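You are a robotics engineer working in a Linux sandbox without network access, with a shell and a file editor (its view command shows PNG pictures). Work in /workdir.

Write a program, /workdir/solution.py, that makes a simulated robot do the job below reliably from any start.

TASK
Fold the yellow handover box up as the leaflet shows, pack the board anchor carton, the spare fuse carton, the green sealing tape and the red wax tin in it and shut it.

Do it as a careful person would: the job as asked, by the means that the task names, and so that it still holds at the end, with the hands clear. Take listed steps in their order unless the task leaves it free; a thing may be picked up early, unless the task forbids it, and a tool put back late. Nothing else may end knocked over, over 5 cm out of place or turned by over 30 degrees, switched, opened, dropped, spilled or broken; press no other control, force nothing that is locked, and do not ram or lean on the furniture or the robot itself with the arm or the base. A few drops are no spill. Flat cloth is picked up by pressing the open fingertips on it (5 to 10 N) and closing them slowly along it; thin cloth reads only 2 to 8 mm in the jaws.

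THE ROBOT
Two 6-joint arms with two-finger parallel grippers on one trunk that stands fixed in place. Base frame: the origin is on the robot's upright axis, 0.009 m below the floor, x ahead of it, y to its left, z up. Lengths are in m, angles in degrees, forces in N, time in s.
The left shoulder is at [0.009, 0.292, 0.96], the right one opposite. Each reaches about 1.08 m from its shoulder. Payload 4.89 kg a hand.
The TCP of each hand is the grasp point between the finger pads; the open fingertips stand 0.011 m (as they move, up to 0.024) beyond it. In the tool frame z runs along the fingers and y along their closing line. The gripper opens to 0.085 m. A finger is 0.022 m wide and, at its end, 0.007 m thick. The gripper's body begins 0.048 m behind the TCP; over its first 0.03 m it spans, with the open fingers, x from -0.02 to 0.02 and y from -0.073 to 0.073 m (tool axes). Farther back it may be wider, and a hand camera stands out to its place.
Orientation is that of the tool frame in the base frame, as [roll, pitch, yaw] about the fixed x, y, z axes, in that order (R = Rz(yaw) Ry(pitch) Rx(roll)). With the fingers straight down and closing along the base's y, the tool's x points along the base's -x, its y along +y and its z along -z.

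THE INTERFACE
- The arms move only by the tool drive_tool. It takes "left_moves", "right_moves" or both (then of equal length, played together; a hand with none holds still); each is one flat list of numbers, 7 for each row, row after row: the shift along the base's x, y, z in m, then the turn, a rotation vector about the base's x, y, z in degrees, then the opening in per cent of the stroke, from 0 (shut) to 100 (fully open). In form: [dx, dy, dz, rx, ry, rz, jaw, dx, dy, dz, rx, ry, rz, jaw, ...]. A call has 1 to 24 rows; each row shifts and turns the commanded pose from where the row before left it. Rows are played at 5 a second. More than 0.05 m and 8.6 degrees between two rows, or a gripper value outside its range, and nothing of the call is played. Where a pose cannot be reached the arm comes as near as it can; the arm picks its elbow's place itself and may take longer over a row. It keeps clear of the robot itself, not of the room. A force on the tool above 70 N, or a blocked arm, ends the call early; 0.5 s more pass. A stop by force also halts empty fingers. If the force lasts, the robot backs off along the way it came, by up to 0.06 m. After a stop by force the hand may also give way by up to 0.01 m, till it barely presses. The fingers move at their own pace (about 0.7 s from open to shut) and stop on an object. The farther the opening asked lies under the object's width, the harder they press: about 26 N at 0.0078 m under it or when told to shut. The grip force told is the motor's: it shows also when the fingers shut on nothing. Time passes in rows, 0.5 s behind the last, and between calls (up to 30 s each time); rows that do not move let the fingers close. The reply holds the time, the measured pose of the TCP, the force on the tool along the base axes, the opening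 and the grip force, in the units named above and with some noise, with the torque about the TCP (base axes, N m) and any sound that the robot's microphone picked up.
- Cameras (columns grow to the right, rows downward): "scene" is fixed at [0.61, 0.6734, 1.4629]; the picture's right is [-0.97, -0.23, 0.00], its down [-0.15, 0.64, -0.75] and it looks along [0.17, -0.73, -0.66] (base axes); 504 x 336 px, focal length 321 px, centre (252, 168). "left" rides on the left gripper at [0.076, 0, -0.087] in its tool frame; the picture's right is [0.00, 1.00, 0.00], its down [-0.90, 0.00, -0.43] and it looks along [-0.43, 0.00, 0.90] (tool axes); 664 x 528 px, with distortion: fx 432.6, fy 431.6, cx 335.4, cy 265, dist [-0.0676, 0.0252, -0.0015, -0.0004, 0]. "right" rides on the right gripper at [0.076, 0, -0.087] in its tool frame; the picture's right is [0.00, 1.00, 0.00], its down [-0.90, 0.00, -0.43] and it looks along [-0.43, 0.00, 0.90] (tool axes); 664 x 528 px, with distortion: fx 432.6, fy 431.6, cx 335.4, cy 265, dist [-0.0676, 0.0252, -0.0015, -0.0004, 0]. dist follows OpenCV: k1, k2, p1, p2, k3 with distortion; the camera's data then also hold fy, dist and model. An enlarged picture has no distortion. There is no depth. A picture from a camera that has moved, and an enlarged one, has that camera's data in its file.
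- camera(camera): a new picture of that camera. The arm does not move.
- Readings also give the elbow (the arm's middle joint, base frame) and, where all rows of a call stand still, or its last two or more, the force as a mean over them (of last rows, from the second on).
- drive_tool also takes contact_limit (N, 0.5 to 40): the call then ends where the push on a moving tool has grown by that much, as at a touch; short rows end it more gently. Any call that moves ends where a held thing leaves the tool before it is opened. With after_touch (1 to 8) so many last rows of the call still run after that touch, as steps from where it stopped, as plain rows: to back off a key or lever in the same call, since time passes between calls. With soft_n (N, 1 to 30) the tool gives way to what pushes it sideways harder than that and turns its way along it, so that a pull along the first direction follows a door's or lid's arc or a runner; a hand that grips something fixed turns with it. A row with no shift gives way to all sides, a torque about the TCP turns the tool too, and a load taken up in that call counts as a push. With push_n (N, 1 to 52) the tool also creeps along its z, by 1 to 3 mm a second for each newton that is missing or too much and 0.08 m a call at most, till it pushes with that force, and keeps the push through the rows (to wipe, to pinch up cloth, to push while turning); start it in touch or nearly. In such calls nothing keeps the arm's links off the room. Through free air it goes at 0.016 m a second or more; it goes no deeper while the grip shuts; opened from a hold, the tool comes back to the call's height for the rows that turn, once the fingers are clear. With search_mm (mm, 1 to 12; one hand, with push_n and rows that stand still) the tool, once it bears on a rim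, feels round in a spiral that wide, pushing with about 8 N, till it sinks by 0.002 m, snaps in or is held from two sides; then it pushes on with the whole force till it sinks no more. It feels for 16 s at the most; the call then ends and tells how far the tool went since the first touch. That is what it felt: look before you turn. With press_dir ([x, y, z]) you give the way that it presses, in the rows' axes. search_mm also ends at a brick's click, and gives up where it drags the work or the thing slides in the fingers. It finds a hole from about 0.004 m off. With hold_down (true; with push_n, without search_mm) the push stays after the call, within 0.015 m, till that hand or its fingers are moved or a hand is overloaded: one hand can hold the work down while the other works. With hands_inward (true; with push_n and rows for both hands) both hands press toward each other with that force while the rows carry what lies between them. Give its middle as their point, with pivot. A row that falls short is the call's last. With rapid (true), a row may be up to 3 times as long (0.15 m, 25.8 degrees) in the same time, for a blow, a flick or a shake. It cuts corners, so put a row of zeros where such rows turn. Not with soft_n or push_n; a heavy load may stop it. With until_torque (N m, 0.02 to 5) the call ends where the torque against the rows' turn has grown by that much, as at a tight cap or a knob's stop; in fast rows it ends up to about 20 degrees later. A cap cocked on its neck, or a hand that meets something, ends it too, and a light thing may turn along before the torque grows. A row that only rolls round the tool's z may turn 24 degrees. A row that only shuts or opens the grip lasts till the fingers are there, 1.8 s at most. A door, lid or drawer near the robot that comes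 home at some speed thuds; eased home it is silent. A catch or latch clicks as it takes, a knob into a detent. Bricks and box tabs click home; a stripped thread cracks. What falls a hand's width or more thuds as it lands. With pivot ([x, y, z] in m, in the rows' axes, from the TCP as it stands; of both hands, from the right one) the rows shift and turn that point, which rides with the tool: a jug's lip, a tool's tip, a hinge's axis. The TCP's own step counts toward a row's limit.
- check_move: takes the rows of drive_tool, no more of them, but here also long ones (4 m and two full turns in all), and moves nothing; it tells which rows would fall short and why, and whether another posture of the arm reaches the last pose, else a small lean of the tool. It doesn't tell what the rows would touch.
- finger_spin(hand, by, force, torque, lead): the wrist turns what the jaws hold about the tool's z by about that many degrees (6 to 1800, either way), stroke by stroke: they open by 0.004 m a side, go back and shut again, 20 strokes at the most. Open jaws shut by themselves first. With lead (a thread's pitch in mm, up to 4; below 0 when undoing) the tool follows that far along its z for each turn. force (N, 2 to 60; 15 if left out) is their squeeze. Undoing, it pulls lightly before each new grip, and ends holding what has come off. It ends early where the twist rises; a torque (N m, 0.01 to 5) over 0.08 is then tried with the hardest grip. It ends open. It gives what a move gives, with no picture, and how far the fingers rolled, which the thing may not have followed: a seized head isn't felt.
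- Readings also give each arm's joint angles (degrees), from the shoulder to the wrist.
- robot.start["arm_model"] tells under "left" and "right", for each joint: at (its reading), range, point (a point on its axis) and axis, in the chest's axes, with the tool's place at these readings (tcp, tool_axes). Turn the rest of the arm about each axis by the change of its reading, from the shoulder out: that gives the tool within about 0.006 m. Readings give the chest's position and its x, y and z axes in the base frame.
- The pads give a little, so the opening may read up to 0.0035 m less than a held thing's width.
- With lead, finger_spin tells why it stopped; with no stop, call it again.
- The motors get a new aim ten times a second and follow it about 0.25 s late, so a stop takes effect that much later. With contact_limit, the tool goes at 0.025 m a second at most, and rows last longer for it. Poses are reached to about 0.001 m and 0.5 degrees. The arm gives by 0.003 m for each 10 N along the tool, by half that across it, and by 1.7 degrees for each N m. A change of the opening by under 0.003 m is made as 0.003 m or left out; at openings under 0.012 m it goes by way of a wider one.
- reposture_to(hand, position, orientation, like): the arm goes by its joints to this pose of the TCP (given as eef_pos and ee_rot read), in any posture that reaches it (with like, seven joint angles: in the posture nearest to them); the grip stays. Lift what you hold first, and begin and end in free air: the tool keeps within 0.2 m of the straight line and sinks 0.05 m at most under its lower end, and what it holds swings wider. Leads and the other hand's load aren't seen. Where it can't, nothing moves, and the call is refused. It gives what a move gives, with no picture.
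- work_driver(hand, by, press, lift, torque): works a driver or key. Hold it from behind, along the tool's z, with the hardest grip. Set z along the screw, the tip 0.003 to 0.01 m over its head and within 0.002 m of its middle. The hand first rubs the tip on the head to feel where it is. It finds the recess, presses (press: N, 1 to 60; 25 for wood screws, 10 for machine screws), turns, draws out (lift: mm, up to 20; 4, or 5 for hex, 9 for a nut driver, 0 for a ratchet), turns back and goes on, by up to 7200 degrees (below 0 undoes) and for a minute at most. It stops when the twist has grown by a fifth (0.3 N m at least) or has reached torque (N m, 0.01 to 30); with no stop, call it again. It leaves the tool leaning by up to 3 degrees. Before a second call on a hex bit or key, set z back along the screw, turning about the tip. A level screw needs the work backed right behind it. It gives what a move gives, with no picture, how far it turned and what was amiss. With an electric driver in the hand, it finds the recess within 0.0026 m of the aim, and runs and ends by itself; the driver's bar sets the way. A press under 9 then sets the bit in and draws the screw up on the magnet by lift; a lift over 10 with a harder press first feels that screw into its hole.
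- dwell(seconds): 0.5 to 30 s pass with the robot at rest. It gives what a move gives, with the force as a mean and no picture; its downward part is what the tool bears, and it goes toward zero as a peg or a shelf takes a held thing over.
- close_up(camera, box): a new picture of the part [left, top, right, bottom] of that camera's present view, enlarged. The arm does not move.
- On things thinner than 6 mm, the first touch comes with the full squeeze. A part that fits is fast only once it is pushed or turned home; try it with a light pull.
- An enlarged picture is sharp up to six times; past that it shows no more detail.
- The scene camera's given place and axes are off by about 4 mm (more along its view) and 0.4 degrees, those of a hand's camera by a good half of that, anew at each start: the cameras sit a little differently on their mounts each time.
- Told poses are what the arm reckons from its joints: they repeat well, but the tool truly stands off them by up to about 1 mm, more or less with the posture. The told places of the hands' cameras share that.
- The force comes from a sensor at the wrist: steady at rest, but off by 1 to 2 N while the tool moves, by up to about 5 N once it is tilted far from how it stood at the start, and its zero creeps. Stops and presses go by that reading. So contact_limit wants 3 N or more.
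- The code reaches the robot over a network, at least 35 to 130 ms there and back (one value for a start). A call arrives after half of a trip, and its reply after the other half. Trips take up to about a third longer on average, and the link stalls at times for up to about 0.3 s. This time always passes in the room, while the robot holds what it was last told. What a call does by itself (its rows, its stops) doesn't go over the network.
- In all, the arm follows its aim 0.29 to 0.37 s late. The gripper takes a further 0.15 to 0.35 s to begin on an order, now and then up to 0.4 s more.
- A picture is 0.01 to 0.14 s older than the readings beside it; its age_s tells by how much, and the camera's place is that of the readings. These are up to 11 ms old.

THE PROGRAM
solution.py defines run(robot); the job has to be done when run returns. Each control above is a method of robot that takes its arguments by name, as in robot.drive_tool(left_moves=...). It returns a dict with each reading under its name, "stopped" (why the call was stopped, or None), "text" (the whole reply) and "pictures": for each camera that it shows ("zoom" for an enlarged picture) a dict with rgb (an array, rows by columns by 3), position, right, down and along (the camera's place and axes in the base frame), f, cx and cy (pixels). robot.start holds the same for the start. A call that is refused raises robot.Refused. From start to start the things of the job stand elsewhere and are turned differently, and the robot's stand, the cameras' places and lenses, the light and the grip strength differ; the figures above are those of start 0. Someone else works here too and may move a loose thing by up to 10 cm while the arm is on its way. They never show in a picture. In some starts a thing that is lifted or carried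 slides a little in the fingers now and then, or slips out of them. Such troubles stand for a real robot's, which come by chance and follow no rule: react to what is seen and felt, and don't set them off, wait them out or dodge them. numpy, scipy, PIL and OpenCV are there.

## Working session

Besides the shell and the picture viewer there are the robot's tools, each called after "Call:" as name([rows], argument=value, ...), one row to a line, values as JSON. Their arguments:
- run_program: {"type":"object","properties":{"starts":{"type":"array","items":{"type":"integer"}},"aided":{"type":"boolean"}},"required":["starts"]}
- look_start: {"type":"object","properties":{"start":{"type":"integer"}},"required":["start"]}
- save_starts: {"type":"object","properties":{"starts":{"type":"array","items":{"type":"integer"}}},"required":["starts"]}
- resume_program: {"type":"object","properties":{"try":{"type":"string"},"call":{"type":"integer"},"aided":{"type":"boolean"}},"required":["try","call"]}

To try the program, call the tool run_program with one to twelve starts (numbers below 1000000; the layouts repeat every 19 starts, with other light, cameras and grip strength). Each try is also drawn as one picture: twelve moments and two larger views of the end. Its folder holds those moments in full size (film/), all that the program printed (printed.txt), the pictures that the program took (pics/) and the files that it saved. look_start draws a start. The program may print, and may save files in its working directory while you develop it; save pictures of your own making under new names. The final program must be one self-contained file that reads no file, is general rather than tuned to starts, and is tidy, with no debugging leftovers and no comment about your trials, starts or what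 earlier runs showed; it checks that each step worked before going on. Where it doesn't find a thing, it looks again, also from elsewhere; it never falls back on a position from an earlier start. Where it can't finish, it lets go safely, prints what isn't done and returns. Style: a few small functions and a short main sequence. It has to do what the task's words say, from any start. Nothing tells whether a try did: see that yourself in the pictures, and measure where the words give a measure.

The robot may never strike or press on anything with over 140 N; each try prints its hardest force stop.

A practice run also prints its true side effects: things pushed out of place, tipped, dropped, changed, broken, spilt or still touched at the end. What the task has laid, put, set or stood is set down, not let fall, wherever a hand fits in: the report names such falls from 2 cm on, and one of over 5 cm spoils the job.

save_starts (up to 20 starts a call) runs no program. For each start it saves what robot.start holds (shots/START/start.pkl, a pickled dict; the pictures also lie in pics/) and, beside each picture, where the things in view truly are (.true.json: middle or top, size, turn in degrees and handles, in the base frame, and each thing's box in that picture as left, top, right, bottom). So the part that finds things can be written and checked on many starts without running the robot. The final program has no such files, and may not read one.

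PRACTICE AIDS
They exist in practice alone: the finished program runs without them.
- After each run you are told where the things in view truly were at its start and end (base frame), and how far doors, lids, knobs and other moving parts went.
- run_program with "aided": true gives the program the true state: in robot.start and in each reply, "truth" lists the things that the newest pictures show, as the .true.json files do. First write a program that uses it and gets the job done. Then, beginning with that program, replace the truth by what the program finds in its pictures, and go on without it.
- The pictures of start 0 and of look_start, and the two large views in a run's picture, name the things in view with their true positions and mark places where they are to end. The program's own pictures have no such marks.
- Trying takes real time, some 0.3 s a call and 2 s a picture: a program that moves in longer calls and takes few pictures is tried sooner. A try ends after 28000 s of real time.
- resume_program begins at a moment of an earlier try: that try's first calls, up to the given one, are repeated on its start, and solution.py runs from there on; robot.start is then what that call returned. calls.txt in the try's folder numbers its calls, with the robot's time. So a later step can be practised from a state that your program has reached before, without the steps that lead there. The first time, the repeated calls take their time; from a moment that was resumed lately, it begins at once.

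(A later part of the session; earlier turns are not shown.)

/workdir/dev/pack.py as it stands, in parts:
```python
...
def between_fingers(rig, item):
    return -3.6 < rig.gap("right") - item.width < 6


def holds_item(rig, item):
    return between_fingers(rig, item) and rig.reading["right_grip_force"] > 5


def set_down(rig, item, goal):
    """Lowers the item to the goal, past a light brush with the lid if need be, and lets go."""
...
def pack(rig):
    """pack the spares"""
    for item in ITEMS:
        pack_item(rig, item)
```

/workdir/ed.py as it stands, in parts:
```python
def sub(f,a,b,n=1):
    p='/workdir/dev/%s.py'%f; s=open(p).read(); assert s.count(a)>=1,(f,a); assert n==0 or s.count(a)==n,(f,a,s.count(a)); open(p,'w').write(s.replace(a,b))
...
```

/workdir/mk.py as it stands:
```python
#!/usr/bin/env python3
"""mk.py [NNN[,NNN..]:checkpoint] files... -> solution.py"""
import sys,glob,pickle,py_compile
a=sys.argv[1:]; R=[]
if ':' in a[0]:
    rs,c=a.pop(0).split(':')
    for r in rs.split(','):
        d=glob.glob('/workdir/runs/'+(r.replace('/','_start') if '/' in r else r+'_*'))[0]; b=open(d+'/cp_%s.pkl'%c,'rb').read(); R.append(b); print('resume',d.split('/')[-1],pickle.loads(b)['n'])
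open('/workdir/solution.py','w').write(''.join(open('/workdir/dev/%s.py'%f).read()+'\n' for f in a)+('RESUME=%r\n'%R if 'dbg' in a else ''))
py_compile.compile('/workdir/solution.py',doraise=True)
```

```bash
cd /workdir && cat dev/front.py dev/lid.py dev/pack.py dev/shut.py dev/main.py
```

```text
ASIDE = 28


def inner_wall(wall, top, inner, reach, behind=0.0):
    """A point of the inner wall, for the angles of the front wall's three creases."""
    fold = swing(swing(FRONT_HINGE, -Y, WALL, wall), -Y, WALL_TOP, wall + top)
    return swing(fold, -Y, reach, wall + top + inner, behind)


def grip_inner_wall(wall, top, inner, gap=0):
    return pose(inner_wall(wall, top, inner, 23), pointing(-X, Y, wall + top + inner - 90, ASIDE), gap)


def straddle(inside, outside, aside=ASIDE):
    """Way point with one fingertip on each of two points, astride a corner of the box."""
    span = inside - outside
    out = -np.sign(span[1]) * Y
    lean = np.degrees(np.arctan2(span[2], abs(span[1])))
    return pose(outside, pointing(-X, out, lean, aside), np.linalg.norm(span), out)


def raise_front(rig):
    """raise the front wall"""
    hold_down(rig, "left", (0, 10), pointing(-X, Y, 40))
    take_end(rig, "right", FRONT_HINGE, -Y, 109.5, (57, 70), ASIDE)
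    rig.move("right", grip_inner_wall(30, 28, 0), grip_inner_wall(60, 18, 0), grip_inner_wall(92, 12, 0), step=8)


def crease_inner_wall(rig):
    """Bends the inner wall over while the front wall is laid back, so that it does not catch the ears."""
    for angles in (((70, 28, 0), (45, 58, 0), (20, 100, 0)), ((40, 75, 0), (60, 55, 0), (82, 40, 0))):
        rig.move("right", *[grip_inner_wall(*each) for each in angles], step=8)
        rig.wait(3)
        if not holds_card(rig, "right"):
            raise Failed("the inner wall slipped out")
    rig.move("right", grip_inner_wall(60, 45, 0), grip_inner_wall(38, 50, 0), step=8)
    rig.set_gap("right", 30)
    rig.move("right", rig.shifted("right", 50 * Z))


def pinch_front(rig, gap):
    """Takes a new, deep grip on the double wall."""
    def at(width, z):
        return pose((FRONT_X, -HALF_Y - CARD / 2, z), pointing(-X, aside=ASIDE), width, -Y)

    wide = rig.gap("right") + 4
    rig.set_gap("right", wide)
    rig.move("right", at(wide, 15), *[(*at(max(gap, WALL_TOP + CARD), 17)[:2], gap)] * 6, step=4)


def roll_front(rig):
    """roll the front wall over the ears"""
    def outside(z):
        return np.array([FRONT_X, -HALF_Y - CARD / 2, z])

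    crease_inner_wall(rig)
    rig.heard = ""
    span = inner_wall(90, 4, 66, 38, 3) - outside(41)
    tips = [inner_wall(wall, 2, inner, 38, 3) for wall, inner in ((37, 48), (52, 56), (70, 62), (90, 68))]
    rig.move("right", *[straddle(tip, tip - span) for tip in (tips[0] + (0, -35, 60), tips[0] + (0, -25, 0))])
    rig.move("right", *[straddle(tip, tip - span) for tip in tips], step=6)
    for top, inner, z in ((20, 70, 41), (30, 80, 38), (40, 90, 33), (50, 100, 25)):
        rig.move("right", *[straddle(inner_wall(90, top, inner, 38, 1.4), outside(z))] * 2, step=4)
        if rig.force("right")[2] > 35:
            raise Failed("the inner wall jams")
    pinch_front(rig, 14)


def lock_front(rig):
    """lock the tabs of the front wall"""
    def thumb(z):
        return pose((62, -92 - (z - 56) / 5, z), pointing(Y, Y, 12))

    pinch_front(rig, 16)
    let_go(rig, "left")
    rig.travel("left", thumb(72))
    free = rig.force("left")
    for gap, force in ((0, 40), (16, 30), (0, 46), (0, 46), (18, 40), (0, 52), (0, 52)):
        if "click" in rig.heard:
            break
        pinch_front(rig, gap)
        rig.move("right", rig.shifted("right", -5 * Z), step=3)
        for z in range(54, 25, -4):
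            rig.move("left", thumb(z), step=3)
            if (rig.force("left") - free)[2] > force:
                break
        rig.wait(3)
        rig.set_gap("right", rig.gap("right") + 5)
        rig.move("left", thumb(72), step=5)
    stand_by(rig, "left")
    rig.set_gap("right", 40)
    rig.move("right", rig.shifted("right", 70 * Z))
    if "click" not in rig.heard:
        raise Failed("the tabs did not click")
    rig.known.update({"front": 90, "wall top": 88, "inner wall": 92, "far front ear": 90, "near front ear": 90})

HOLDING = pointing(-X, -X, 25)
FLAP_ASIDE = 10


def on_lid(wall, lid, reach, behind=0.0):
    return swing(swing(BACK_HINGE, Y, WALL, wall), Y, reach, wall + lid, behind)


def on_flap(wall, lid, flap, reach, behind=0.0):
    return swing(on_lid(wall, lid, LID), Y, reach, wall + lid + flap, behind)


def place_tray(rig):
    """bring the lid within reach"""
    tasks = [(["right"], pose((12, 132, 60), HOLDING)), (["right"], pose((40, 41, 60), pointing(-X, -X, 12))),
             (["left"], pose((118, 275, 60), pointing(-X))), (["left"], grip_flap(80, 16, 30))]
    slide_box(rig, tasks, [(-65, -75), (-65, 75), (-40, 290)], [(-105, 376, 95), (150, 310, 140)])


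def grip_flap(wall, lid, flap, gap=0, reach=21):
    return pose(on_flap(wall, lid, flap, reach), pointing(-X, Y, 90 - wall - lid - flap, FLAP_ASIDE), gap)


def lead_flap(rig, *stations, reach=21):
    """Takes the gripped flap through sets of angles of back wall, lid and flap, and lets go of it at the last."""
    for start, end in zip(stations, stations[1:]):
        rig.move("left", *[grip_flap(*angles, 0, reach) for angles in np.linspace(start, end, 12)], step=20)
        rig.wait(3)
        if not holds_card(rig, "left"):
            raise Failed("the flap slipped out")
    rig.set_gap("left", 50)
    rig.move("left", grip_flap(*stations[-1], 50, 90))
    rig.known.update(zip(("back", "lid", "flap"), stations[-1]))
    stand_by(rig, "left")
    let_go(rig, "right")
    look(rig, "back", "lid", "flap")


def raise_back(rig):
    """raise the back wall"""
    hold_down(rig, "right", (35, -30), pointing(-Y, -X, 38))
    take_end(rig, "left", BACK_HINGE, Y, WALL + LID + FLAP, (50,), FLAP_ASIDE)
    rig.move("left", grip_flap(53, 0, 0, reach=40), step=2, contact_limit=7)
    reach = np.linalg.norm(rig.tip("left") - BACK_HINGE) - WALL - LID
    lead_flap(rig, (30, 28, 0), (93, 18, 0), (26, 30, 0), reach=reach + 10)
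    expect(rig, 15, 70, "back")


def pin_lid(rig):
    """fold the wings and the flap"""
    def pin(share):
        point = on_lid(share * rig.known["back"], share * rig.known["lid"], 25, -CARD / 2) + (12, 0, 5)
        return pose(point, HOLDING, 85, Y)

    rig.travel("right", pin(1.2))
    free = rig.force("right")
    rig.move("right", *[pin(share) for share in np.linspace(1, 0, 8)], step=5)
    bear_down(rig, "right", free, 51)
    rig.known.update(back=0, lid=0, flap=0)
    stand_by(rig, "left")
    if not fit_box(rig, [take_view(rig, "left")]):
        raise Failed("the lid does not lie flat")


def fold_wings(rig):
    """fold the wings and the flap"""
    for side, where in SIDES.items():
        fold_panel(rig, Y, (side * WING_X, 275), side * X, 42.5, 175)
        rig.known[f"{where} wing"] = 97
    fold_panel(rig, -X, (0, HALF_Y + WALL + LID), Y, FLAP, 98)
    rig.known.update(back=4, lid=4, flap=52)
    stand_by(rig, "left")
    let_go(rig, "right")
    look(rig, "back", "lid", "flap")


def crease_lid(rig):
    """raise the lid"""
    hold_down(rig, "right", (35, -30), pointing(-Y, -X, 38))
    angles = [rig.known[name] for name in ("back", "lid", "flap")]
    rig.travel("left", grip_flap(*angles, 50, 90))
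    rig.move("left", grip_flap(*angles, 40, 23), *[grip_flap(*angles)] * 5, step=10)
    lead_flap(rig, angles, (10, 82, 45), (80, 16, 30), (32, 42, 50))
    expect(rig, 15, 70, "back", "lid")

# ---------------------------------------------------------------- packing

def item_place(rig, item):
    foot, along = rig.items[item.name]
    return rig.local(foot), along @ frame(rig.known)[1]


def room_for_hand(rig, item, axes):
    """How far the open fingers stay from the walls and from the other items, when they stand astride this one."""
    outline = [(x * half, y * (item.width / 2 + 7 + thick), -height) for x in (-1, 0, 1) for y in (-1, 1)
               for height, half, most in ((0, 11, 7), (18, 11, 10), (36, 12, 14), (54, 15, 27)) for thick in (0, most / 2, most)]
    points = item_place(rig, item)[0] + outline @ axes.T
    gaps = [abs(abs(points[:, :2] / (HALF_X, EAR_Y)).max(axis=1) - 1) * HALF_X - 5]
    for other in set(ITEMS) - {item}:
        foot, along = item_place(rig, other)
        way = abs((points - foot) @ np.column_stack([along, np.cross(Z, along), Z]))
        gaps.append((way - (other.length / 2, other.width / 2, 21)).max(axis=1))
    return np.min(gaps)


def choose_grip(rig, item):
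    """The room, the camera's side and the lean of the best grip across the item."""
    foot, along = item_place(rig, item)
    home = toward_shoulder(rig, "right", foot)
    sides = [along, -along] if item.length > item.width else [turn(Z, a) @ home for a in range(-100, 101, 10)]
    grips = []
    for side in sides:
        for lean in (0, 12, 19, 26):
            axes = pointing(side, side, lean)
            room, reach = room_for_hand(rig, item, axes), spare_reach(rig, "right", pose(foot, axes))
            grips.append((4 * min(reach, 12) + 4 * min(room, 8) + 10 * side @ home - abs(lean - 12) / 5, room, side, lean))
    return max(grips, key=lambda grip: grip[0])[1:]


def draw_clear(rig, item):
    """Draws an item that the fingers do not fit round away from the wall, under a fingertip."""
    foot = item_place(rig, item)[0] * (1, 1, 0)
    across = X if abs(foot[0]) > abs(foot[1]) else Y
    way = (*item.berth, 0) - foot if in_box(foot) else 50 * np.sign(foot @ across) * across
    axes = pointing(-across, toward_shoulder(rig, "right", foot), 10)
    rig.travel("right", pose(foot + 80 * Z, axes))
    rig.move("right", pose(foot + 12 * Z, axes), step=4, contact_limit=4)
    rig.move("right", rig.shifted("right", -2 * Z), rig.shifted("right", way - 2 * Z), step=6)
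    let_go(rig, "right")


def in_box(foot):
    return abs(foot[:2]).max() < 78


def pick(rig, item, side, lean):
    """Grips the item just above what it stands on; False if it has moved meanwhile or is not held."""
    axes, wide = pointing(side, side, lean), item.width + 14
    expected = item_place(rig, item)[0]
    rig.travel("right", pose(expected + 75 * Z, axes, 85))
    if not spot_item(rig, take_view(rig, "right"), item):
        return False
    foot = item_place(rig, item)[0]
    if np.linalg.norm(foot - expected) > 12:
        return False
    rig.move("right", pose(foot + 60 * Z, axes, wide))
    rig.move("right", pose((*foot[:2], -3), axes, wide), step=4, contact_limit=4)
    level = rig.tip("right")[2] - 10 * sin(lean)
    if abs(level - foot[2]) < 6:
        rig.move("right", rig.shifted("right", (2 + finger_length(item.width) - finger_length(wide)) * Z))
        rig.set_gap("right", item.width - 5)
        if holds_item(rig, item):
            return True
        rig.set_gap("right", wide)
    elif level < BOARD + 3:
        rig.items[item.name][0][2] += level - foot[2]
    rig.move("right", rig.shifted("right", 80 * Z))
    return False


def between_fingers(rig, item):
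    return -3.6 < rig.gap("right") - item.width < 6


def holds_item(rig, item):
    return between_fingers(rig, item) and rig.reading["right_grip_force"] > 5


def set_down(rig, item, goal):
    """Lowers the item to the goal, past a light brush with the lid if need be, and lets go."""
    for attempt in range(3):
        rig.move("right", (goal[0] - 3 * Z, *goal[1:]), step=4, contact_limit=4)
        if rig.standing("right")[0][2] < goal[0][2] + 3:
            break
    rig.set_gap("right", item.width + 6)
    rig.move("right", rig.shifted("right", 90 * Z))


def place(rig, item, lean):
    """Carries the item low, over the front wall, to its berth; if it slides as it is lifted, it is put back."""
    def at(x, y, height, axes=pointing(-X, -X, max(lean, 12))):
        return *pose((x, y, height + 2 + 10 * sin(lean)), axes, item.width)[:2], item.width - 5

    if not fit_box(rig, [take_view(rig, "left")], "back", "lid"):
        raise Failed("the box does not look as it should")
    gripped, (x, y, _) = rig.shifted("right"), rig.tip("right")
    low_way = [at(item.berth[0], -185, 42), at(item.berth[0], -150, 70)] if y < -185 else []
    rig.move("right", at(x, y, 42 if low_way else 70, gripped[1]), step=20)
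    if not holds_item(rig, item):
        return set_down(rig, item, gripped)
    for goal in [*low_way, at(*item.berth, 70)]:
        before = rig.tip("right")
        rig.move("right", goal, step=20)
        if not between_fingers(rig, item):
            rig.items[item.name] = rig.world((before + rig.tip("right")) * (0.5, 0.5, 0)), X
            return
    set_down(rig, item, at(*item.berth, CARD))
    rig.items[item.name] = rig.world(np.array([*item.berth, CARD])), X


def pack_item(rig, item):
    for attempt in range(9):
        find_items(rig, [item])
        foot = item_place(rig, item)[0]
        if np.linalg.norm(foot[:2] - item.berth) < 15 or attempt > 4 and in_box(foot):
            return
        room, side, lean = choose_grip(rig, item)
        if room < -2:
            draw_clear(rig, item)
        elif pick(rig, item, side, lean):
            place(rig, item, lean)
    raise Failed(f"the {item.name} could not be packed")


def pack(rig):
    """pack the spares"""
    for item in ITEMS:
        pack_item(rig, item)
# ---------------------------------------------------------------- shutting

BEHIND_WALL = np.array([0, HALF_Y + CARD / 2, 46])


def behind_lid(lid, away=(0, 0, 0)):
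    return straddle(on_lid(90, lid, 45, CARD / 2) + away, BEHIND_WALL + away, 0)


def lid_ajar(rig):
    return 180 - rig.known["back"] - rig.known["lid"]


def bring_lid_over(rig):
    """With the box held by its front wall, pushes the back wall upright and the lid half way over."""
    rig.travel("right", pose((0, -91, 72), pointing(-X, -Y, 35)))
    free = rig.force("right")
    rig.move("right", rig.shifted("right", -15 * Z), step=3)
    bear_down(rig, "right", free, 25)
    span = on_lid(90, 50, 45, 3) - BEHIND_WALL
    tips = [on_lid(*angles, 45, 3) for angles in np.linspace((rig.known["back"], rig.known["lid"]), (90, 50), 5)]
    hover(rig, "left", (-170, 340, 310), pointing(-X, Y, 20))
    rig.travel("left", straddle(tips[0] + (0, 90, 70), tips[0] + (0, 90, 70) - span, 0))
    rig.move("left", straddle(tips[0] + 30 * Y, tips[0] + 30 * Y - span, 0))
    rig.move("left", *[straddle(tip, tip - span, 0) for tip in tips], step=6)
    rig.move("right", rig.standing("right"), rig.standing("right", (0, -10, 10)), rig.standing("right", (0, -70, 20)))


def tuck_flap(rig, bend):
    """One hand bends the flap in and leads it behind the front wall while the other lowers the lid."""
    def before_flap(lid, flap, off=4):
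        return pose(on_flap(90, lid, flap, 21, off), pointing(-X, -Y, 55))

    start = max(90 - lid_ajar(rig), 66)
    rig.travel("right", before_flap(start, 50, 50))
    rig.move("left", behind_lid(start - 8), behind_lid(start), step=3)
    rig.move("right", before_flap(start, 50, 10), step=8)
    rig.move("right", *[before_flap(start, flap) for flap in np.linspace(62, bend, 5)], step=3)
    rig.move("right", *[before_flap(lid, bend) for lid in np.linspace(start, 79.5, 4)], step=4)
    rig.move("left", behind_lid(75), behind_lid(82), step=3)
    rig.move("right", rig.shifted("right", (0, -50, 35)), step=8)
    rig.move("left", *[behind_lid(lid) for lid in (86, 91, 94)], step=3)
    rig.wait(4)
    rig.move("left", rig.shifted("left", (0, 6, 20)), rig.shifted("left", (0, 120, 100)), step=8)
    rig.known.update(dict.fromkeys(PANELS.keys() - {"floor"}, 90))


def press_home(rig):
    """Presses on the seam of lid and front wall, which seats the flap and the tabs."""
    rig.travel("right", pose((0, -88, 75), pointing(-Y, -X, 8, -3)))
    free = rig.force("right")
    rig.move("right", rig.shifted("right", -17 * Z), step=3)
    bear_down(rig, "right", free, 38)
    rig.wait(4)
    let_go(rig, "right")
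    look(rig, "back", "lid")


def shut_lid(rig):
    """shut the lid"""
    look(rig, "back", "lid", "flap")
    wide_open = dict(rig.known)
    for bend in (122, 130, 138):
        if lid_ajar(rig) > 35:
            bring_lid_over(rig)
        else:
            rig.travel("left", behind_lid(80 - lid_ajar(rig), (0, 20, 20)))
        tuck_flap(rig, bend)
        if not looks_right(rig, "back", "lid"):
            rig.known = dict(wide_open)
            look(rig, "back", "lid", "flap")
        elif lid_ajar(rig) < 10:
            press_home(rig)
            if lid_ajar(rig) < 4:
                return
    raise Failed("the lid does not stay shut")
# ---------------------------------------------------------------- the job

STEPS = (survey, place_blank, raise_sides, turn_ears_in, raise_front, roll_front, lock_front,
         place_tray, raise_back, pin_lid, fold_wings, crease_lid, pack, shut_lid)


def withdraw(rig, hand):
    """Sets down a spare that is still held, lets go and takes the hand clear."""
    rig.wait(0.5)
    rig.aim_here(hand)
    if hand == "right" and any(holds_item(rig, item) for item in ITEMS):
        rig.move(hand, rig.shifted(hand, -rig.tip(hand)[2] * Z), step=4, contact_limit=4)
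    rig.set_gap(hand, min(rig.gap(hand) + 15, 85))
    let_go(rig, hand)
    stand_by(rig, hand)


def run(robot):
    rig = Rig(robot)
    for number, step in enumerate(STEPS):
        try:
            step(rig)
        except (Failed, robot.Refused) as trouble:
            print(f"Stopped, as {trouble}. Not done:", ", ".join(dict.fromkeys(each.__doc__ for each in STEPS[number:])))
            for hand in HANDS:
                with suppress(Failed, robot.Refused):
                    withdraw(rig, hand)
            return
    print("The box is folded, packed and shut.")
```

```bash
cd /workdir && python3 - <<'E'
from ed import *
sub('dev/pack.py','''    if not holds_item(rig, item):
        return set_down(rig, item, gripped)
''','''    if not holds_item(rig, item):
        if between_fingers(rig, item):
            set_down(rig, item, gripped)
        return
''')
E
./mk.py $(cat parts) dbg y2 && python3 -c "import ast;ast.parse(open('solution.py').read())" && grep -c RESUME solution.py; tail -c 300 solution.py; cat ed.py
```

```text
3
,(np.degrees(np.arctan2(d[1],d[0]))-t['yaw']+90)%180-90)
    log(rig.robot.n,'ITEM',item.name,ok,e); return ok

def run(robot): dev_run(robot,[survey,place_blank,raise_sides,turn_ears_in,raise_front,roll_front,lock_front,place_tray,raise_back,pin_lid,fold_wings,crease_lid,pack,shut_lid])

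RESUME=[]
def sub(f,a,b,n=1):
    p='/workdir/dev/%s.py'%f; s=open(p).read(); assert s.count(a)>=1,(f,a); assert n==0 or s.count(a)==n,(f,a,s.count(a)); open(p,'w').write(s.replace(a,b))
def fn(f,name,new):
    """replace a top-level function or a method by name"""
    import ast
    p='/workdir/dev/%s.py'%f; s=open(p).read(); L=s.split('\n')
    n=[x for x in ast.walk(ast.parse(s)) if isinstance(x,(ast.FunctionDef,ast.ClassDef)) and x.name==name][0]
    a,b=n.lineno-1,n.end_lineno
    if not new.strip():
        while b<len(L) and not L[b].strip(): b+=1
        L[a:b]=[]
    else: L[a:b]=new.strip('\n').split('\n')
    open(p,'w').write('\n'.join(L))Traceback (most recent call last):
  File "<stdin>", line 2, in <module>
  File "/workdir/ed.py", line 2, in sub
    p='/workdir/dev/%s.py'%f; s=open(p).read(); assert s.count(a)>=1,(f,a); assert n==0 or s.count(a)==n,(f,a,s.count(a)); open(p,'w').write(s.replace(a,b))
                                ~~~~^^^
FileNotFoundError: [Errno 2] No such file or directory: '/workdir/dev/dev/pack.py.py'
```

```bash
cd /workdir && python3 - <<'E'
from ed import *
sub('pack','''    if not holds_item(rig, item):
        return set_down(rig, item, gripped)
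''','''    if not holds_item(rig, item):
        if between_fingers(rig, item):
            set_down(rig, item, gripped)
        return
''')
E
./mk.py $(cat parts) dbg y2 && python3 -c "import ast;ast.parse(open('solution.py').read())" && cat dev/dbg.py | head -75
```

```text
# ---- development aids ----
import builtins, pickle, os, traceback
def log(*a):
    with open('log.txt','a') as f: builtins.print(*a,file=f)
def print(*a): log(*a); builtins.print(*a)
def _f(v,n=0): return ','.join('%.*f'%(n,x) for x in v)
_AB={'near':'l','far':'r','front':'f','back':'b'}
def _abbr(k):
    return {'front':'fw','back':'bw','flap':'lf','near wing':'llw','far wing':'rlw'}.get(k) or ''.join(_AB.get(w,w[0]) for w in k.split())
class Spy:
    def __init__(s,robot):
        s._r=robot; s.start=robot.start; s.Refused=robot.Refused; s.n=0; s.truth={}; s.fresh=set(); s.rig=None; s.note(robot.start)
    def note(s,r):
        if r.get('truth'):
            s.fresh=set()
            for t in r['truth']:
                k=t['name'].replace('yellow handover box','').strip() or 'box'; s.truth[k]=t; s.fresh.add(k)
    def true_pose(s):
        b=s.truth['box']; A=[];B=[]
        for k,q in (('left side',(-91.5,0)),('right side',(91.5,0)),('back wall',(0,96.5)),('front wall',(0,-96.5))):
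            if k in s.fresh: A.append(q);B.append(np.array(s.truth[k]['pivot'][:2])*1000)
        A=np.array(A+[(0,0)])@(1,1j);B=np.array(B+[np.array(b['centre'][:2])*1000])@(1,1j)
        yaw=np.degrees(np.angle(((B-B.mean())*np.conj(A-A.mean())).sum())) if len(A)>3 else b['yaw']
        c=(B-A*np.exp(1j*np.radians(yaw))).mean()
        return np.array([c.real,c.imag,(sum(b['foot_top_z'])+b['centre'][2])*1000/3-1.4]),yaw
    def ang(s):
        g=s.rig
        if 'box' not in s.truth or g is None: return ''
        c,yaw=s.true_pose()
        return '| %s y%.1f t%d '%(_f(g.local(c),1),yaw-g.known['yaw'],s.truth['box']['tilt'])+s.changed()
    def changed(s):
        old=s.__dict__.setdefault('old',{}); out=[]
        for k,t in sorted(s.truth.items()):
            if 'now' in t and k in s.fresh and abs(t['now']-old.get(k,0))>0.7: old[k]=t['now']; out.append(''.join(w[0] for w in k.split())+'=%.0f'%t['now'])
        for it in ITEMS:
            if it.name in s.fresh and s.rig:
                t=s.truth[it.name]; c=np.array(t['centre'])*1000
                if np.linalg.norm(c-old.get(it.name,c))>1.5: out.append('%s@%s t%s'%(it.name.split()[1],_f(s.rig.local(c)),t.get('tilt'))); old[it.name]=c
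                old.setdefault(it.name,c)
        return ' '.join(out)
    def __getattr__(s,name):
        fn=getattr(s._r,name)
        def call(**kw):
            r=fn(**kw); s.n+=1; s.note(r); g=s.rig
            if g is None: return r
            extra=[l for l in r['text'].split('\n') if l and not l.startswith(('left_','right_','chest','time_s','left joints','right joints'))]
            extra=' | '.join(extra).replace('the force on the tool changed by as much as was asked; the commanded pose now lies on the row\'s line, as far along as the tool got','touch')[:260]
            if name=='drive_tool':
                g.reading=r
                for h in ('left','right'):
                    if h+'_moves' in kw: log(s.n,h[0].upper(),_f(g.tip(h),1),'g%.1f/%.0f'%(g.gap(h),r[h+'_grip_force']),'F',_f(g.force(h),1),s.ang(),extra and '!! '+extra)
            if name=='dwell':
                c=s.changed()
                g.reading=r
                if c or extra or kw['seconds']>1: log(s.n,'wait','FL',_f(g.force('left'),1),'FR',_f(g.force('right'),1),c,extra and '!! '+extra)
            if name=='camera':
                pickle.dump(dict(camera=kw['camera'],picture=r['pictures'][kw['camera']],known=dict(g.known),truth={k:s.truth[k] for k in s.fresh},pose=s.true_pose() if 'box' in s.truth else None),open('v%03d.pkl'%s.n,'wb'))
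            return r
        return call
_fit=fit
def fit(figures,shape,views,spreads):
    q=_fit(figures,shape,views,spreads); s=SPY[0]
    if shape is box_shape:
        e=''
        if 'box' in s.truth: c,yaw=s.true_pose(); e='err %s y%.1f'%(_f((frame(figures)[0]-c)@frame(figures)[1],1),figures['yaw']-yaw)
        T={''.join(w[0] for w in k.split()):t['now'] for k,t in s.truth.items() if 'now' in t}
        log(s.n,'FIT %.2f'%q,_f(frame(figures)[0],1),'%.1f'%figures['yaw'],e,' '.join('%s=%.0f'%(_abbr(k),figures[k])+('/%.0f'%T[_abbr(k)] if _abbr(k) in T else '') for k in PANELS if figures.get(k)))
    return q
SPY=[]
def snap(rig,c=(0,0,30),r=170):
    s=rig.robot
    cam=SC[0] if SC else s._r.camera(camera='scene')['pictures']['scene']
    if not SC: s.n+=1
    SC[:]=[cam]
    d=rig.world(np.array(c,float))/1000-cam['position']; z=d@cam['along']; u=cam['cx']+cam['f']*(d@cam['right'])/z; v=cam['cy']+cam['f']*(d@cam['down'])/z; w=cam['f']*r/1000/z
```

Call:
run_program(starts=[31,33,28,24,22,35], aided=true)

```text
start 31: the program ran to its end; ended at 1288 s after 708 calls; force stops 0; side effects: none; picture: runs/051_start31/film.png
truly, at the start (base frame, m): yellow handover box middle [0.778, 0.253, 0.743], turned 24.0 degrees; board anchor carton middle [0.797, -0.259, 0.764], turned -129.0 degrees; yellow handover box inside top [0.777, 0.255, 0.744], turned 24.0 degrees; spare fuse carton middle [0.787, -0.127, 0.763], turned -123.0 degrees; green sealing tape middle [0.728, -0.208, 0.763], turned -126.0 degrees; red wax tin middle [0.856, -0.178, 0.763], turned -126.0 degrees; yellow handover box left side middle [0.67, 0.205, 0.743], turned to 0.0 degrees (shut 90.0, open 0.0); yellow handover box left back ear middle [0.62, 0.317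, 0.743], turned to 0.0 degrees (shut 90.0, open 0.0); yellow handover box back wall middle [0.727, 0.366, 0.743], turned to -0.0 degrees (shut 90.0, open 0.0); yellow handover box left front ear middle [0.72, 0.093, 0.743], turned to -0.0 degrees (shut 90.0, open 0.0); yellow handover box front wall middle [0.828, 0.141, 0.743], turned to -0.0 degrees (shut 90.0, open 0.0); yellow handover box left lid wing middle [0.579, 0.432, 0.743], turned to 0.0 degrees (shut 90.0, open 0.0); yellow handover box wall top middle [0.84, 0.114, 0.743], turned to -0.0 degrees (shut 90.0, open 0.0); yellow handover box right side middle [0.885, 0.302, 0.743], turned to -0.0 degrees (shut 90.0, open 0.0); yellow handover box lid middle [0.679, 0.473, 0.743], turned to -0.0 degrees (shut 90.0, open 0.0); yellow handover box right back ear middle [0.835, 0.414, 0.743], turned to 0.0 degrees (shut 90.0, open 0.0)
truly, at the end (base frame, m): yellow handover box middle [0.773, 0.101, 0.743], turned 20.0 degrees; yellow handover box wall top middle [0.804, 0.013, 0.795], turned to 93.9 degrees (shut 90.0, open 0.0); spares board middle [0.792, -0.193, 0.747], turned -126.0 degrees; yellow handover box front wall middle [0.805, 0.01, 0.769], turned to 89.5 degrees (shut 90.0, open 0.0); yellow handover box inner wall middle [0.803, 0.016, 0.769], turned to 86.6 degrees (shut 90.0, open 0.0); yellow handover box lid flap middle [0.802, 0.02, 0.771], turned to 85.4 degrees (shut 90.0, open 0.0); yellow handover box lid middle [0.77, 0.108, 0.794], turned to 93.1 degrees (shut 90.0, open 0.0); yellow handover box left lid wing middle [0.692, 0.076, 0.774], turned to 97.7 degrees (shut 90.0, open 0.0); yellow handover box left side middle [0.686, 0.07, 0.769], turned to 89.7 degrees (shut 90.0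, open 0.0); yellow handover box right lid wing middle [0.851, 0.133, 0.774], turned to 97.5 degrees (shut 90.0, open 0.0); yellow handover box right side middle [0.859, 0.132, 0.769], turned to 89.7 degrees (shut 90.0, open 0.0); yellow handover box left back ear middle [0.683, 0.168, 0.769], turned to 89.5 degrees (shut 90.0, open 0.0); yellow handover box back wall middle [0.74, 0.193, 0.769], turned to 87.7 degrees (shut 90.0, open 0.0)
truly, parts that move: yellow handover box left side turns from 90 (shut) to 0 (open) degrees: 0 at the start, 0 to 160.4 on the way, 89.7 at the end; yellow handover box left back ear turns from 90 (shut) to 0 (open) degrees: 0 at the start, -76.3 to 139.9 on the way, 89.5 at the end; yellow handover box back wall turns from 90 (shut) to 0 (open) degrees: -0 at the start, -0.2 to 88.8 on the way, 87.7 at the end; yellow handover box left front ear turns from 90 (shut) to 0 (open) degrees: -0 at the start, -76.3 to 140.3 on the way, 89.6 at the end; yellow handover box front wall turns from 90 (shut) to 0 (open) degrees: -0 at the start, -1 to 90.9 on the way, 89.5 at the end; yellow handover box left lid wing turns from 90 (shut) to 0 (open) degrees: 0 at the start, -0.1 to 168.8 on the way, 97.7 at the end; yellow handover box wall top turns from 90 (shut) to 0 (open) degrees: -0 at the start, -0.2 to 98.3 on the way, 93.9 at the end; yellow handover box right side turns from 90 (shut) to 0 (open) degrees: -0 at the start, -0 to 159.4 on the way, 89.7 at the end
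DONE

start 33: the program ran to its end; ended at 1363 s after 742 calls; force stops 0; side effects: none; picture: runs/051_start33/film.png
truly, at the start (base frame, m): yellow handover box middle [0.825, -0.033, 0.75], turned 5.0 degrees; board anchor carton middle [0.886, -0.405, 0.771], turned -62.0 degrees; yellow handover box inside top [0.825, -0.031, 0.751], turned 5.0 degrees; spare fuse carton middle [0.761, -0.363, 0.77], turned -56.0 degrees; green sealing tape middle [0.812, -0.449, 0.77], turned -59.0 degrees; red wax tin middle [0.835, -0.319, 0.77], turned -59.0 degrees; yellow handover box left back ear middle [0.698, 0.08, 0.75], turned to 0.0 degrees (shut 90.0, open 0.0); yellow handover box left side middle [0.707, -0.042, 0.75], turned to 0.0 degrees (shut 90.0, open 0.0); yellow handover box left lid wing middle [0.698, 0.203, 0.75], turned to 0.0 degrees (shut 90.0, open 0.0); yellow handover box left front ear middle [0.717, -0.164, 0.75], turned to -0.0 degrees (shut 90.0, open 0.0); yellow handover box back wall middle [0.815, 0.09, 0.75], turned to -0.0 degrees (shut 90.0, open 0.0); yellow handover box lid middle [0.806, 0.208, 0.75], turned to 0.0 degrees (shut 90.0, open 0.0); yellow handover box front wall middle [0.835, -0.155, 0.75], turned to -0.0 degrees (shut 90.0, open 0.0)
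truly, at the end (base frame, m): yellow handover box middle [0.731, -0.004, 0.75], turned 0.0 degrees; yellow handover box wall top middle [0.73, -0.098, 0.802], turned to 93.8 degrees (shut 90.0, open 0.0); yellow handover box front wall middle [0.73, -0.101, 0.776], turned to 89.5 degrees (shut 90.0, open 0.0); yellow handover box inner wall middle [0.73, -0.095, 0.776], turned to 86.6 degrees (shut 90.0, open 0.0); yellow handover box lid flap middle [0.73, -0.09, 0.774], turned to 84.1 degrees (shut 90.0, open 0.0); yellow handover box lid middle [0.731, 0.003, 0.799], turned to 94.3 degrees (shut 90.0, open 0.0); yellow handover box left side middle [0.639, -0.004, 0.776], turned to 89.7 degrees (shut 90.0, open 0.0); yellow handover box left lid wing middle [0.646, 0.0, 0.779], turned to 96.6 degrees (shut 90.0, open 0.0); spares board middle [0.824, -0.384, 0.754], turned -59.0 degrees; yellow handover box right lid wing middle [0.816, -0.001, 0.778], turned to 94.6 degrees (shut 90.0, open 0.0); yellow handover box right side middle [0.822, -0.005, 0.776], turned to 89.7 degrees (shut 90.0, open 0.0); yellow handover box left back ear middle [0.669, 0.089, 0.776], turned to 89.5 degrees (shut 90.0, open 0.0); yellow handover box back wall middle [0.731, 0.093, 0.776], turned to 87.8 degrees (shut 90.0, open 0.0)
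truly, parts that move: yellow handover box left back ear turns from 90 (shut) to 0 (open) degrees: 0 at the start, -76.5 to 140 on the way, 89.5 at the end; yellow handover box left side turns from 90 (shut) to 0 (open) degrees: 0 at the start, 0 to 160.4 on the way, 89.7 at the end; yellow handover box left lid wing turns from 90 (shut) to 0 (open) degrees: 0 at the start, -0.2 to 167.7 on the way, 96.6 at the end; yellow handover box left front ear turns from 90 (shut) to 0 (open) degrees: -0 at the start, -76.5 to 140.1 on the way, 89.6 at the end; yellow handover box back wall turns from 90 (shut) to 0 (open) degrees: -0 at the start, -0.2 to 90.4 on the way, 87.8 at the end; yellow handover box lid turns from 90 (shut) to 0 (open) degrees: 0 at the start, 0 to 94.3 on the way, 94.3 at the end; yellow handover box front wall turns from 90 (shut) to 0 (open) degrees: -0 at the start, -0 to 91.1 on the way, 89.5 at the end; yellow handover box lid flap turns from 90 (shut) to 0 (open) degrees: 0 at the start, -1.6 to 104.7 on the way, 84.1 at the end
DONE

start 28: the program ran to its end; ended at 1357 s after 750 calls; force stops 0; side effects: none; picture: runs/051_start28/film.png
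truly, at the start (base frame, m): yellow handover box middle [0.735, 0.304, 0.75], turned -16.0 degrees; board anchor carton middle [0.78, -0.023, 0.771], turned 57.0 degrees; yellow handover box inside top [0.735, 0.306, 0.752], turned -16.0 degrees; spare fuse carton middle [0.806, -0.152, 0.771], turned 63.0 degrees; green sealing tape middle [0.855, -0.065, 0.77], turned 60.0 degrees; red wax tin middle [0.731, -0.11, 0.771], turned 60.0 degrees; spares board middle [0.793, -0.087, 0.755], turned 60.0 degrees; yellow handover box left front ear middle [0.588, 0.219, 0.75], turned to -0.0 degrees (shut 90.0, open 0.0); yellow handover box left side middle [0.621, 0.337, 0.75], turned to 0.0 degrees (shut 90.0, open 0.0); yellow handover box front wall middle [0.701, 0.186, 0.75], turned to -0.0 degrees (shut 90.0, open 0.0); yellow handover box wall top middle [0.693, 0.157, 0.75], turned to -0.0 degrees (shut 90.0, open 0.0); yellow handover box inner wall middle [0.684, 0.129, 0.75], turned to 0.0 degrees (shut 90.0, open 0.0); yellow handover box left back ear middle [0.655, 0.455, 0.75], turned to 0.0 degrees (shut 90.0, open 0.0)
truly, at the end (base frame, m): yellow handover box middle [0.669, 0.169, 0.75], turned -17.0 degrees; yellow handover box wall top middle [0.641, 0.08, 0.803], turned to 93.2 degrees (shut 90.0, open 0.0); yellow handover box front wall middle [0.64, 0.077, 0.777], turned to 89.5 degrees (shut 90.0, open 0.0); yellow handover box inner wall middle [0.642, 0.083, 0.777], turned to 87.2 degrees (shut 90.0, open 0.0); yellow handover box lid flap middle [0.644, 0.088, 0.776], turned to 84.5 degrees (shut 90.0, open 0.0); yellow handover box lid middle [0.671, 0.176, 0.801], turned to 93.9 degrees (shut 90.0, open 0.0); yellow handover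 box left side middle [0.582, 0.197, 0.777], turned to 89.6 degrees (shut 90.0, open 0.0); yellow handover box left lid wing middle [0.589, 0.199, 0.78], turned to 95.2 degrees (shut 90.0, open 0.0); yellow handover box right lid wing middle [0.752, 0.148, 0.78], turned to 95.1 degrees (shut 90.0, open 0.0); yellow handover box right side middle [0.757, 0.142, 0.777], turned to 89.6 degrees (shut 90.0, open 0.0); yellow handover box left back ear middle [0.637, 0.277, 0.777], turned to 89.5 degrees (shut 90.0, open 0.0); spares board middle [0.793, -0.087, 0.755], turned 60.0 degrees; yellow handover box back wall middle [0.698, 0.263, 0.777], turned to 87.7 degrees (shut 90.0, open 0.0)
truly, parts that move: yellow handover box left front ear turns from 90 (shut) to 0 (open) degrees: -0 at the start, -76.1 to 140.4 on the way, 89.6 at the end; yellow handover box left side turns from 90 (shut) to 0 (open) degrees: 0 at the start, 0 to 160.3 on the way, 89.6 at the end; yellow handover box front wall turns from 90 (shut) to 0 (open) degrees: -0 at the start, -0.7 to 91.1 on the way, 89.5 at the end; yellow handover box wall top turns from 90 (shut) to 0 (open) degrees: -0 at the start, -0.2 to 98.1 on the way, 93.2 at the end; yellow handover box inner wall turns from 90 (shut) to 0 (open) degrees: 0 at the start, -5.6 to 109.4 on the way, 87.2 at the end; yellow handover box left back ear turns from 90 (shut) to 0 (open) degrees: 0 at the start, -76.1 to 140 on the way, 89.5 at the end; yellow handover box left lid wing turns from 90 (shut) to 0 (open) degrees: 0 at the start, 0 to 164.8 on the way, 95.2 at the end; yellow handover box lid turns from 90 (shut) to 0 (open) degrees: 0 at the start, 0 to 94 on the way, 93.9 at the end
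DONE

start 24: the program ran to its end; ended at 1344 s after 727 calls; force stops 0; side effects: none; picture: runs/051_start24/film.png
truly, at the start (base frame, m): yellow handover box middle [0.765, 0.382, 0.74], turned 29.0 degrees; board anchor carton middle [0.862, -0.098, 0.761], turned 8.0 degrees; yellow handover box inside top [0.764, 0.384, 0.741], turned 29.0 degrees; spare fuse carton middle [0.78, -0.201, 0.76], turned 14.0 degrees; green sealing tape middle [0.878, -0.183, 0.76], turned 11.0 degrees; red wax tin middle [0.764, -0.116, 0.76], turned 11.0 degrees; spares board middle [0.821, -0.15, 0.744], turned 11.0 degrees; yellow handover box left side middle [0.662, 0.325, 0.74], turned to 0.0 degrees (shut 90.0, open 0.0); yellow handover box left back ear middle [0.603, 0.432, 0.74], turned to 0.0 degrees (shut 90.0, open 0.0); yellow handover box back wall middle [0.705, 0.49, 0.74], turned to -0.0 degrees (shut 90.0, open 0.0); yellow handover box left front ear middle [0.722, 0.218, 0.74], turned to -0.0 degrees (shut 90.0, open 0.0); yellow handover box left lid wing middle [0.552, 0.544, 0.74], turned to 0.0 degrees (shut 90.0, open 0.0); yellow handover box front wall middle [0.825, 0.275, 0.74], turned to -0.0 degrees (shut 90.0, open 0.0); yellow handover box lid middle [0.648, 0.593, 0.74], turned to 0.0 degrees (shut 90.0, open 0.0); yellow handover box wall top middle [0.84, 0.248, 0.74], turned to -0.0 degrees (shut 90.0, open 0.0); yellow handover box right side middle [0.869, 0.44, 0.74], turned to 0.0 degrees (shut 90.0, open 0.0)
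truly, at the end (base frame, m): yellow handover box middle [0.712, 0.177, 0.74], turned 22.0 degrees; yellow handover box wall top middle [0.746, 0.09, 0.793], turned to 94.8 degrees (shut 90.0, open 0.0); yellow handover box front wall middle [0.748, 0.087, 0.767], turned to 89.5 degrees (shut 90.0, open 0.0); yellow handover box inner wall middle [0.745, 0.093, 0.766], turned to 85.7 degrees (shut 90.0, open 0.0); yellow handover box lid flap middle [0.743, 0.097, 0.768], turned to 85.4 degrees (shut 90.0, open 0.0); spares board middle [0.821, -0.15, 0.744], turned 11.0 degrees; yellow handover box lid middle [0.709, 0.183, 0.792], turned to 93.1 degrees (shut 90.0, open 0.0); yellow handover box left lid wing middle [0.632, 0.149, 0.771], turned to 96.8 degrees (shut 90.0, open 0.0); yellow handover box left side middle [0.627, 0.143, 0.767], turned to 89.8 degrees (shut 90.0, open 0.0); yellow handover box right lid wing middle [0.789, 0.212, 0.771], turned to 95.5 degrees (shut 90.0, open 0.0); yellow handover box right side middle [0.797, 0.211, 0.767], turned to 89.8 degrees (shut 90.0, open 0.0); yellow handover box left back ear middle [0.619, 0.24, 0.767], turned to 89.5 degrees (shut 90.0, open 0.0); yellow handover box back wall middle [0.675, 0.268, 0.767], turned to 87.7 degrees (shut 90.0, open 0.0)
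truly, parts that move: yellow handover box left side turns from 90 (shut) to 0 (open) degrees: 0 at the start, 0 to 160.6 on the way, 89.8 at the end; yellow handover box left back ear turns from 90 (shut) to 0 (open) degrees: 0 at the start, -77 to 139.7 on the way, 89.5 at the end; yellow handover box back wall turns from 90 (shut) to 0 (open) degrees: -0 at the start, -0.3 to 90.5 on the way, 87.7 at the end; yellow handover box left front ear turns from 90 (shut) to 0 (open) degrees: -0 at the start, -77.1 to 140.7 on the way, 89.6 at the end; yellow handover box left lid wing turns from 90 (shut) to 0 (open) degrees: 0 at the start, -0.3 to 167.3 on the way, 96.8 at the end; yellow handover box front wall turns from 90 (shut) to 0 (open) degrees: -0 at the start, -0.7 to 90.9 on the way, 89.5 at the end; yellow handover box lid turns from 90 (shut) to 0 (open) degrees: 0 at the start, 0 to 93.1 on the way, 93.1 at the end; yellow handover box wall top turns from 90 (shut) to 0 (open) degrees: -0 at the start, -0.2 to 98.5 on the way, 94.8 at the end
DONE

start 22: the program ran to its end; ended at 1190 s after 672 calls; force stops 0; side effects: none; picture: runs/051_start22/film.png
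truly, at the start (base frame, m): yellow handover box middle [0.778, 0.196, 0.756], turned 13.0 degrees; board anchor carton middle [0.945, -0.137, 0.777], turned -52.0 degrees; yellow handover box inside top [0.778, 0.198, 0.757], turned 13.0 degrees; spare fuse carton middle [0.815, -0.117, 0.776], turned -46.0 degrees; green sealing tape middle [0.88, -0.193, 0.776], turned -49.0 degrees; red wax tin middle [0.88, -0.061, 0.776], turned -49.0 degrees; yellow handover box left back ear middle [0.635, 0.289, 0.756], turned to 0.0 degrees (shut 90.0, open 0.0); yellow handover box back wall middle [0.75, 0.316, 0.756], turned to -0.0 degrees (shut 90.0, open 0.0); yellow handover box left lid wing middle [0.617, 0.41, 0.756], turned to 0.0 degrees (shut 90.0, open 0.0); yellow handover box lid middle [0.722, 0.431, 0.756], turned to 0.0 degrees (shut 90.0, open 0.0); yellow handover box left side middle [0.663, 0.169, 0.756], turned to 0.0 degrees (shut 90.0, open 0.0); yellow handover box right back ear middle [0.865, 0.343, 0.756], turned to 0.0 degrees (shut 90.0, open 0.0); yellow handover box right lid wing middle [0.827, 0.459, 0.756], turned to 0.0 degrees (shut 90.0, open 0.0); spares board middle [0.88, -0.127, 0.76], turned -49.0 degrees; yellow handover box lid flap middle [0.696, 0.542, 0.756], turned to 0.0 degrees (shut 90.0, open 0.0); yellow handover box right side middle [0.893, 0.224, 0.756], turned to 0.0 degrees (shut 90.0, open 0.0)
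truly, at the end (base frame, m): yellow handover box middle [0.717, 0.167, 0.756], turned 9.0 degrees; yellow handover box wall top middle [0.731, 0.074, 0.809], turned to 93.9 degrees (shut 90.0, open 0.0); yellow handover box front wall middle [0.732, 0.071, 0.783], turned to 89.5 degrees (shut 90.0, open 0.0); yellow handover box inner wall middle [0.731, 0.077, 0.782], turned to 86.6 degrees (shut 90.0, open 0.0); yellow handover box lid flap middle [0.73, 0.082, 0.783], turned to 84.8 degrees (shut 90.0, open 0.0); yellow handover box lid middle [0.715, 0.174, 0.807], turned to 93.6 degrees (shut 90.0, open 0.0); yellow handover box left side middle [0.626, 0.152, 0.783], turned to 89.7 degrees (shut 90.0, open 0.0); yellow handover box left lid wing middle [0.632, 0.157, 0.786], turned to 96.1 degrees (shut 90.0, open 0.0); spares board middle [0.88, -0.127, 0.76], turned -49.0 degrees; yellow handover box right lid wing middle [0.799, 0.184, 0.786], turned to 96.7 degrees (shut 90.0, open 0.0); yellow handover box right side middle [0.807, 0.181, 0.783], turned to 89.7 degrees (shut 90.0, open 0.0); yellow handover box left back ear middle [0.64, 0.249, 0.783], turned to 89.5 degrees (shut 90.0, open 0.0); yellow handover box back wall middle [0.701, 0.263, 0.783], turned to 87.7 degrees (shut 90.0, open 0.0)
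truly, parts that move: yellow handover box left back ear turns from 90 (shut) to 0 (open) degrees: 0 at the start, -77.5 to 140 on the way, 89.5 at the end; yellow handover box back wall turns from 90 (shut) to 0 (open) degrees: -0 at the start, -0.7 to 90.4 on the way, 87.7 at the end; yellow handover box left lid wing turns from 90 (shut) to 0 (open) degrees: 0 at the start, -3.3 to 166.1 on the way, 96.1 at the end; yellow handover box lid turns from 90 (shut) to 0 (open) degrees: 0 at the start, -0.2 to 93.7 on the way, 93.6 at the end; yellow handover box left side turns from 90 (shut) to 0 (open) degrees: 0 at the start, 0 to 160.7 on the way, 89.7 at the end; yellow handover box right back ear turns from 90 (shut) to 0 (open) degrees: 0 at the start, -73.7 to 139.9 on the way, 89.6 at the end; yellow handover box right lid wing turns from 90 (shut) to 0 (open) degrees: 0 at the start, 0 to 167.6 on the way, 96.7 at the end; yellow handover box lid flap turns from 90 (shut) to 0 (open) degrees: 0 at the start, -2 to 110.7 on the way, 84.8 at the end
DONE

start 35: the program ran to its end; ended at 1278 s after 713 calls; force stops 0; side effects: none; picture: runs/051_start35/film.png
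truly, at the start (base frame, m): yellow handover box middle [0.734, 0.382, 0.751], turned 1.0 degrees; board anchor carton middle [0.842, 0.035, 0.772], turned 43.0 degrees; yellow handover box inside top [0.734, 0.384, 0.752], turned 1.0 degrees; spare fuse carton middle [0.836, -0.097, 0.771], turned 49.0 degrees; green sealing tape middle [0.905, -0.024, 0.771], turned 46.0 degrees; red wax tin middle [0.773, -0.037, 0.771], turned 46.0 degrees; yellow handover box left side middle [0.616, 0.379, 0.751], turned to 0.0 degrees (shut 90.0, open 0.0); yellow handover box left back ear middle [0.613, 0.502, 0.751], turned to 0.0 degrees (shut 90.0, open 0.0); yellow handover box left front ear middle [0.62, 0.257, 0.751], turned to -0.0 degrees (shut 90.0, open 0.0); yellow handover box back wall middle [0.731, 0.506, 0.751], turned to -0.0 degrees (shut 90.0, open 0.0); yellow handover box front wall middle [0.738, 0.259, 0.751], turned to -0.0 degrees (shut 90.0, open 0.0); yellow handover box wall top middle [0.738, 0.229, 0.751], turned to -0.0 degrees (shut 90.0, open 0.0); yellow handover box right side middle [0.853, 0.385, 0.751], turned to 0.0 degrees (shut 90.0, open 0.0); yellow handover box inner wall middle [0.739, 0.2, 0.751], turned to -0.0 degrees (shut 90.0, open 0.0); yellow handover box left lid wing middle [0.62, 0.624, 0.751], turned to 0.0 degrees (shut 90.0, open 0.0); yellow handover box right back ear middle [0.849, 0.508, 0.751], turned to 0.0 degrees (shut 90.0, open 0.0)
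truly, at the end (base frame, m): yellow handover box middle [0.657, 0.185, 0.751], turned -3.0 degrees; yellow handover box wall top middle [0.651, 0.092, 0.804], turned to 93.4 degrees (shut 90.0, open 0.0); yellow handover box front wall middle [0.651, 0.089, 0.778], turned to 89.5 degrees (shut 90.0, open 0.0); yellow handover box inner wall middle [0.652, 0.095, 0.777], turned to 87.1 degrees (shut 90.0, open 0.0); yellow handover box lid flap middle [0.652, 0.1, 0.778], turned to 84.9 degrees (shut 90.0, open 0.0); yellow handover box lid middle [0.657, 0.193, 0.802], turned to 93.6 degrees (shut 90.0, open 0.0); yellow handover box left lid wing middle [0.573, 0.194, 0.781], turned to 97.3 degrees (shut 90.0, open 0.0); yellow handover box left side middle [0.565, 0.191, 0.778], turned to 89.6 degrees (shut 90.0, open 0.0); yellow handover box right lid wing middle [0.741, 0.185, 0.781], turned to 96.8 degrees (shut 90.0, open 0.0); yellow handover box right side middle [0.748, 0.18, 0.778], turned to 89.6 degrees (shut 90.0, open 0.0); yellow handover box left back ear middle [0.599, 0.282, 0.778], turned to 89.5 degrees (shut 90.0, open 0.0); spares board middle [0.839, -0.031, 0.755], turned 46.0 degrees; yellow handover box back wall middle [0.662, 0.283, 0.778], turned to 87.7 degrees (shut 90.0, open 0.0)
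truly, parts that move: yellow handover box left side turns from 90 (shut) to 0 (open) degrees: 0 at the start, 0 to 160.4 on the way, 89.6 at the end; yellow handover box left back ear turns from 90 (shut) to 0 (open) degrees: 0 at the start, -76.5 to 139.4 on the way, 89.5 at the end; yellow handover box left front ear turns from 90 (shut) to 0 (open) degrees: -0 at the start, -76.5 to 140.4 on the way, 89.6 at the end; yellow handover box back wall turns from 90 (shut) to 0 (open) degrees: -0 at the start, -0.1 to 89.4 on the way, 87.7 at the end; yellow handover box front wall turns from 90 (shut) to 0 (open) degrees: -0 at the start, -0.5 to 91 on the way, 89.5 at the end; yellow handover box wall top turns from 90 (shut) to 0 (open) degrees: -0 at the start, -0.2 to 98 on the way, 93.4 at the end; yellow handover box right side turns from 90 (shut) to 0 (open) degrees: 0 at the start, 0 to 159.7 on the way, 89.6 at the end; yellow handover box inner wall turns from 90 (shut) to 0 (open) degrees: -0 at the start, -5.9 to 109.2 on the way, 87.1 at the end
DONE
```

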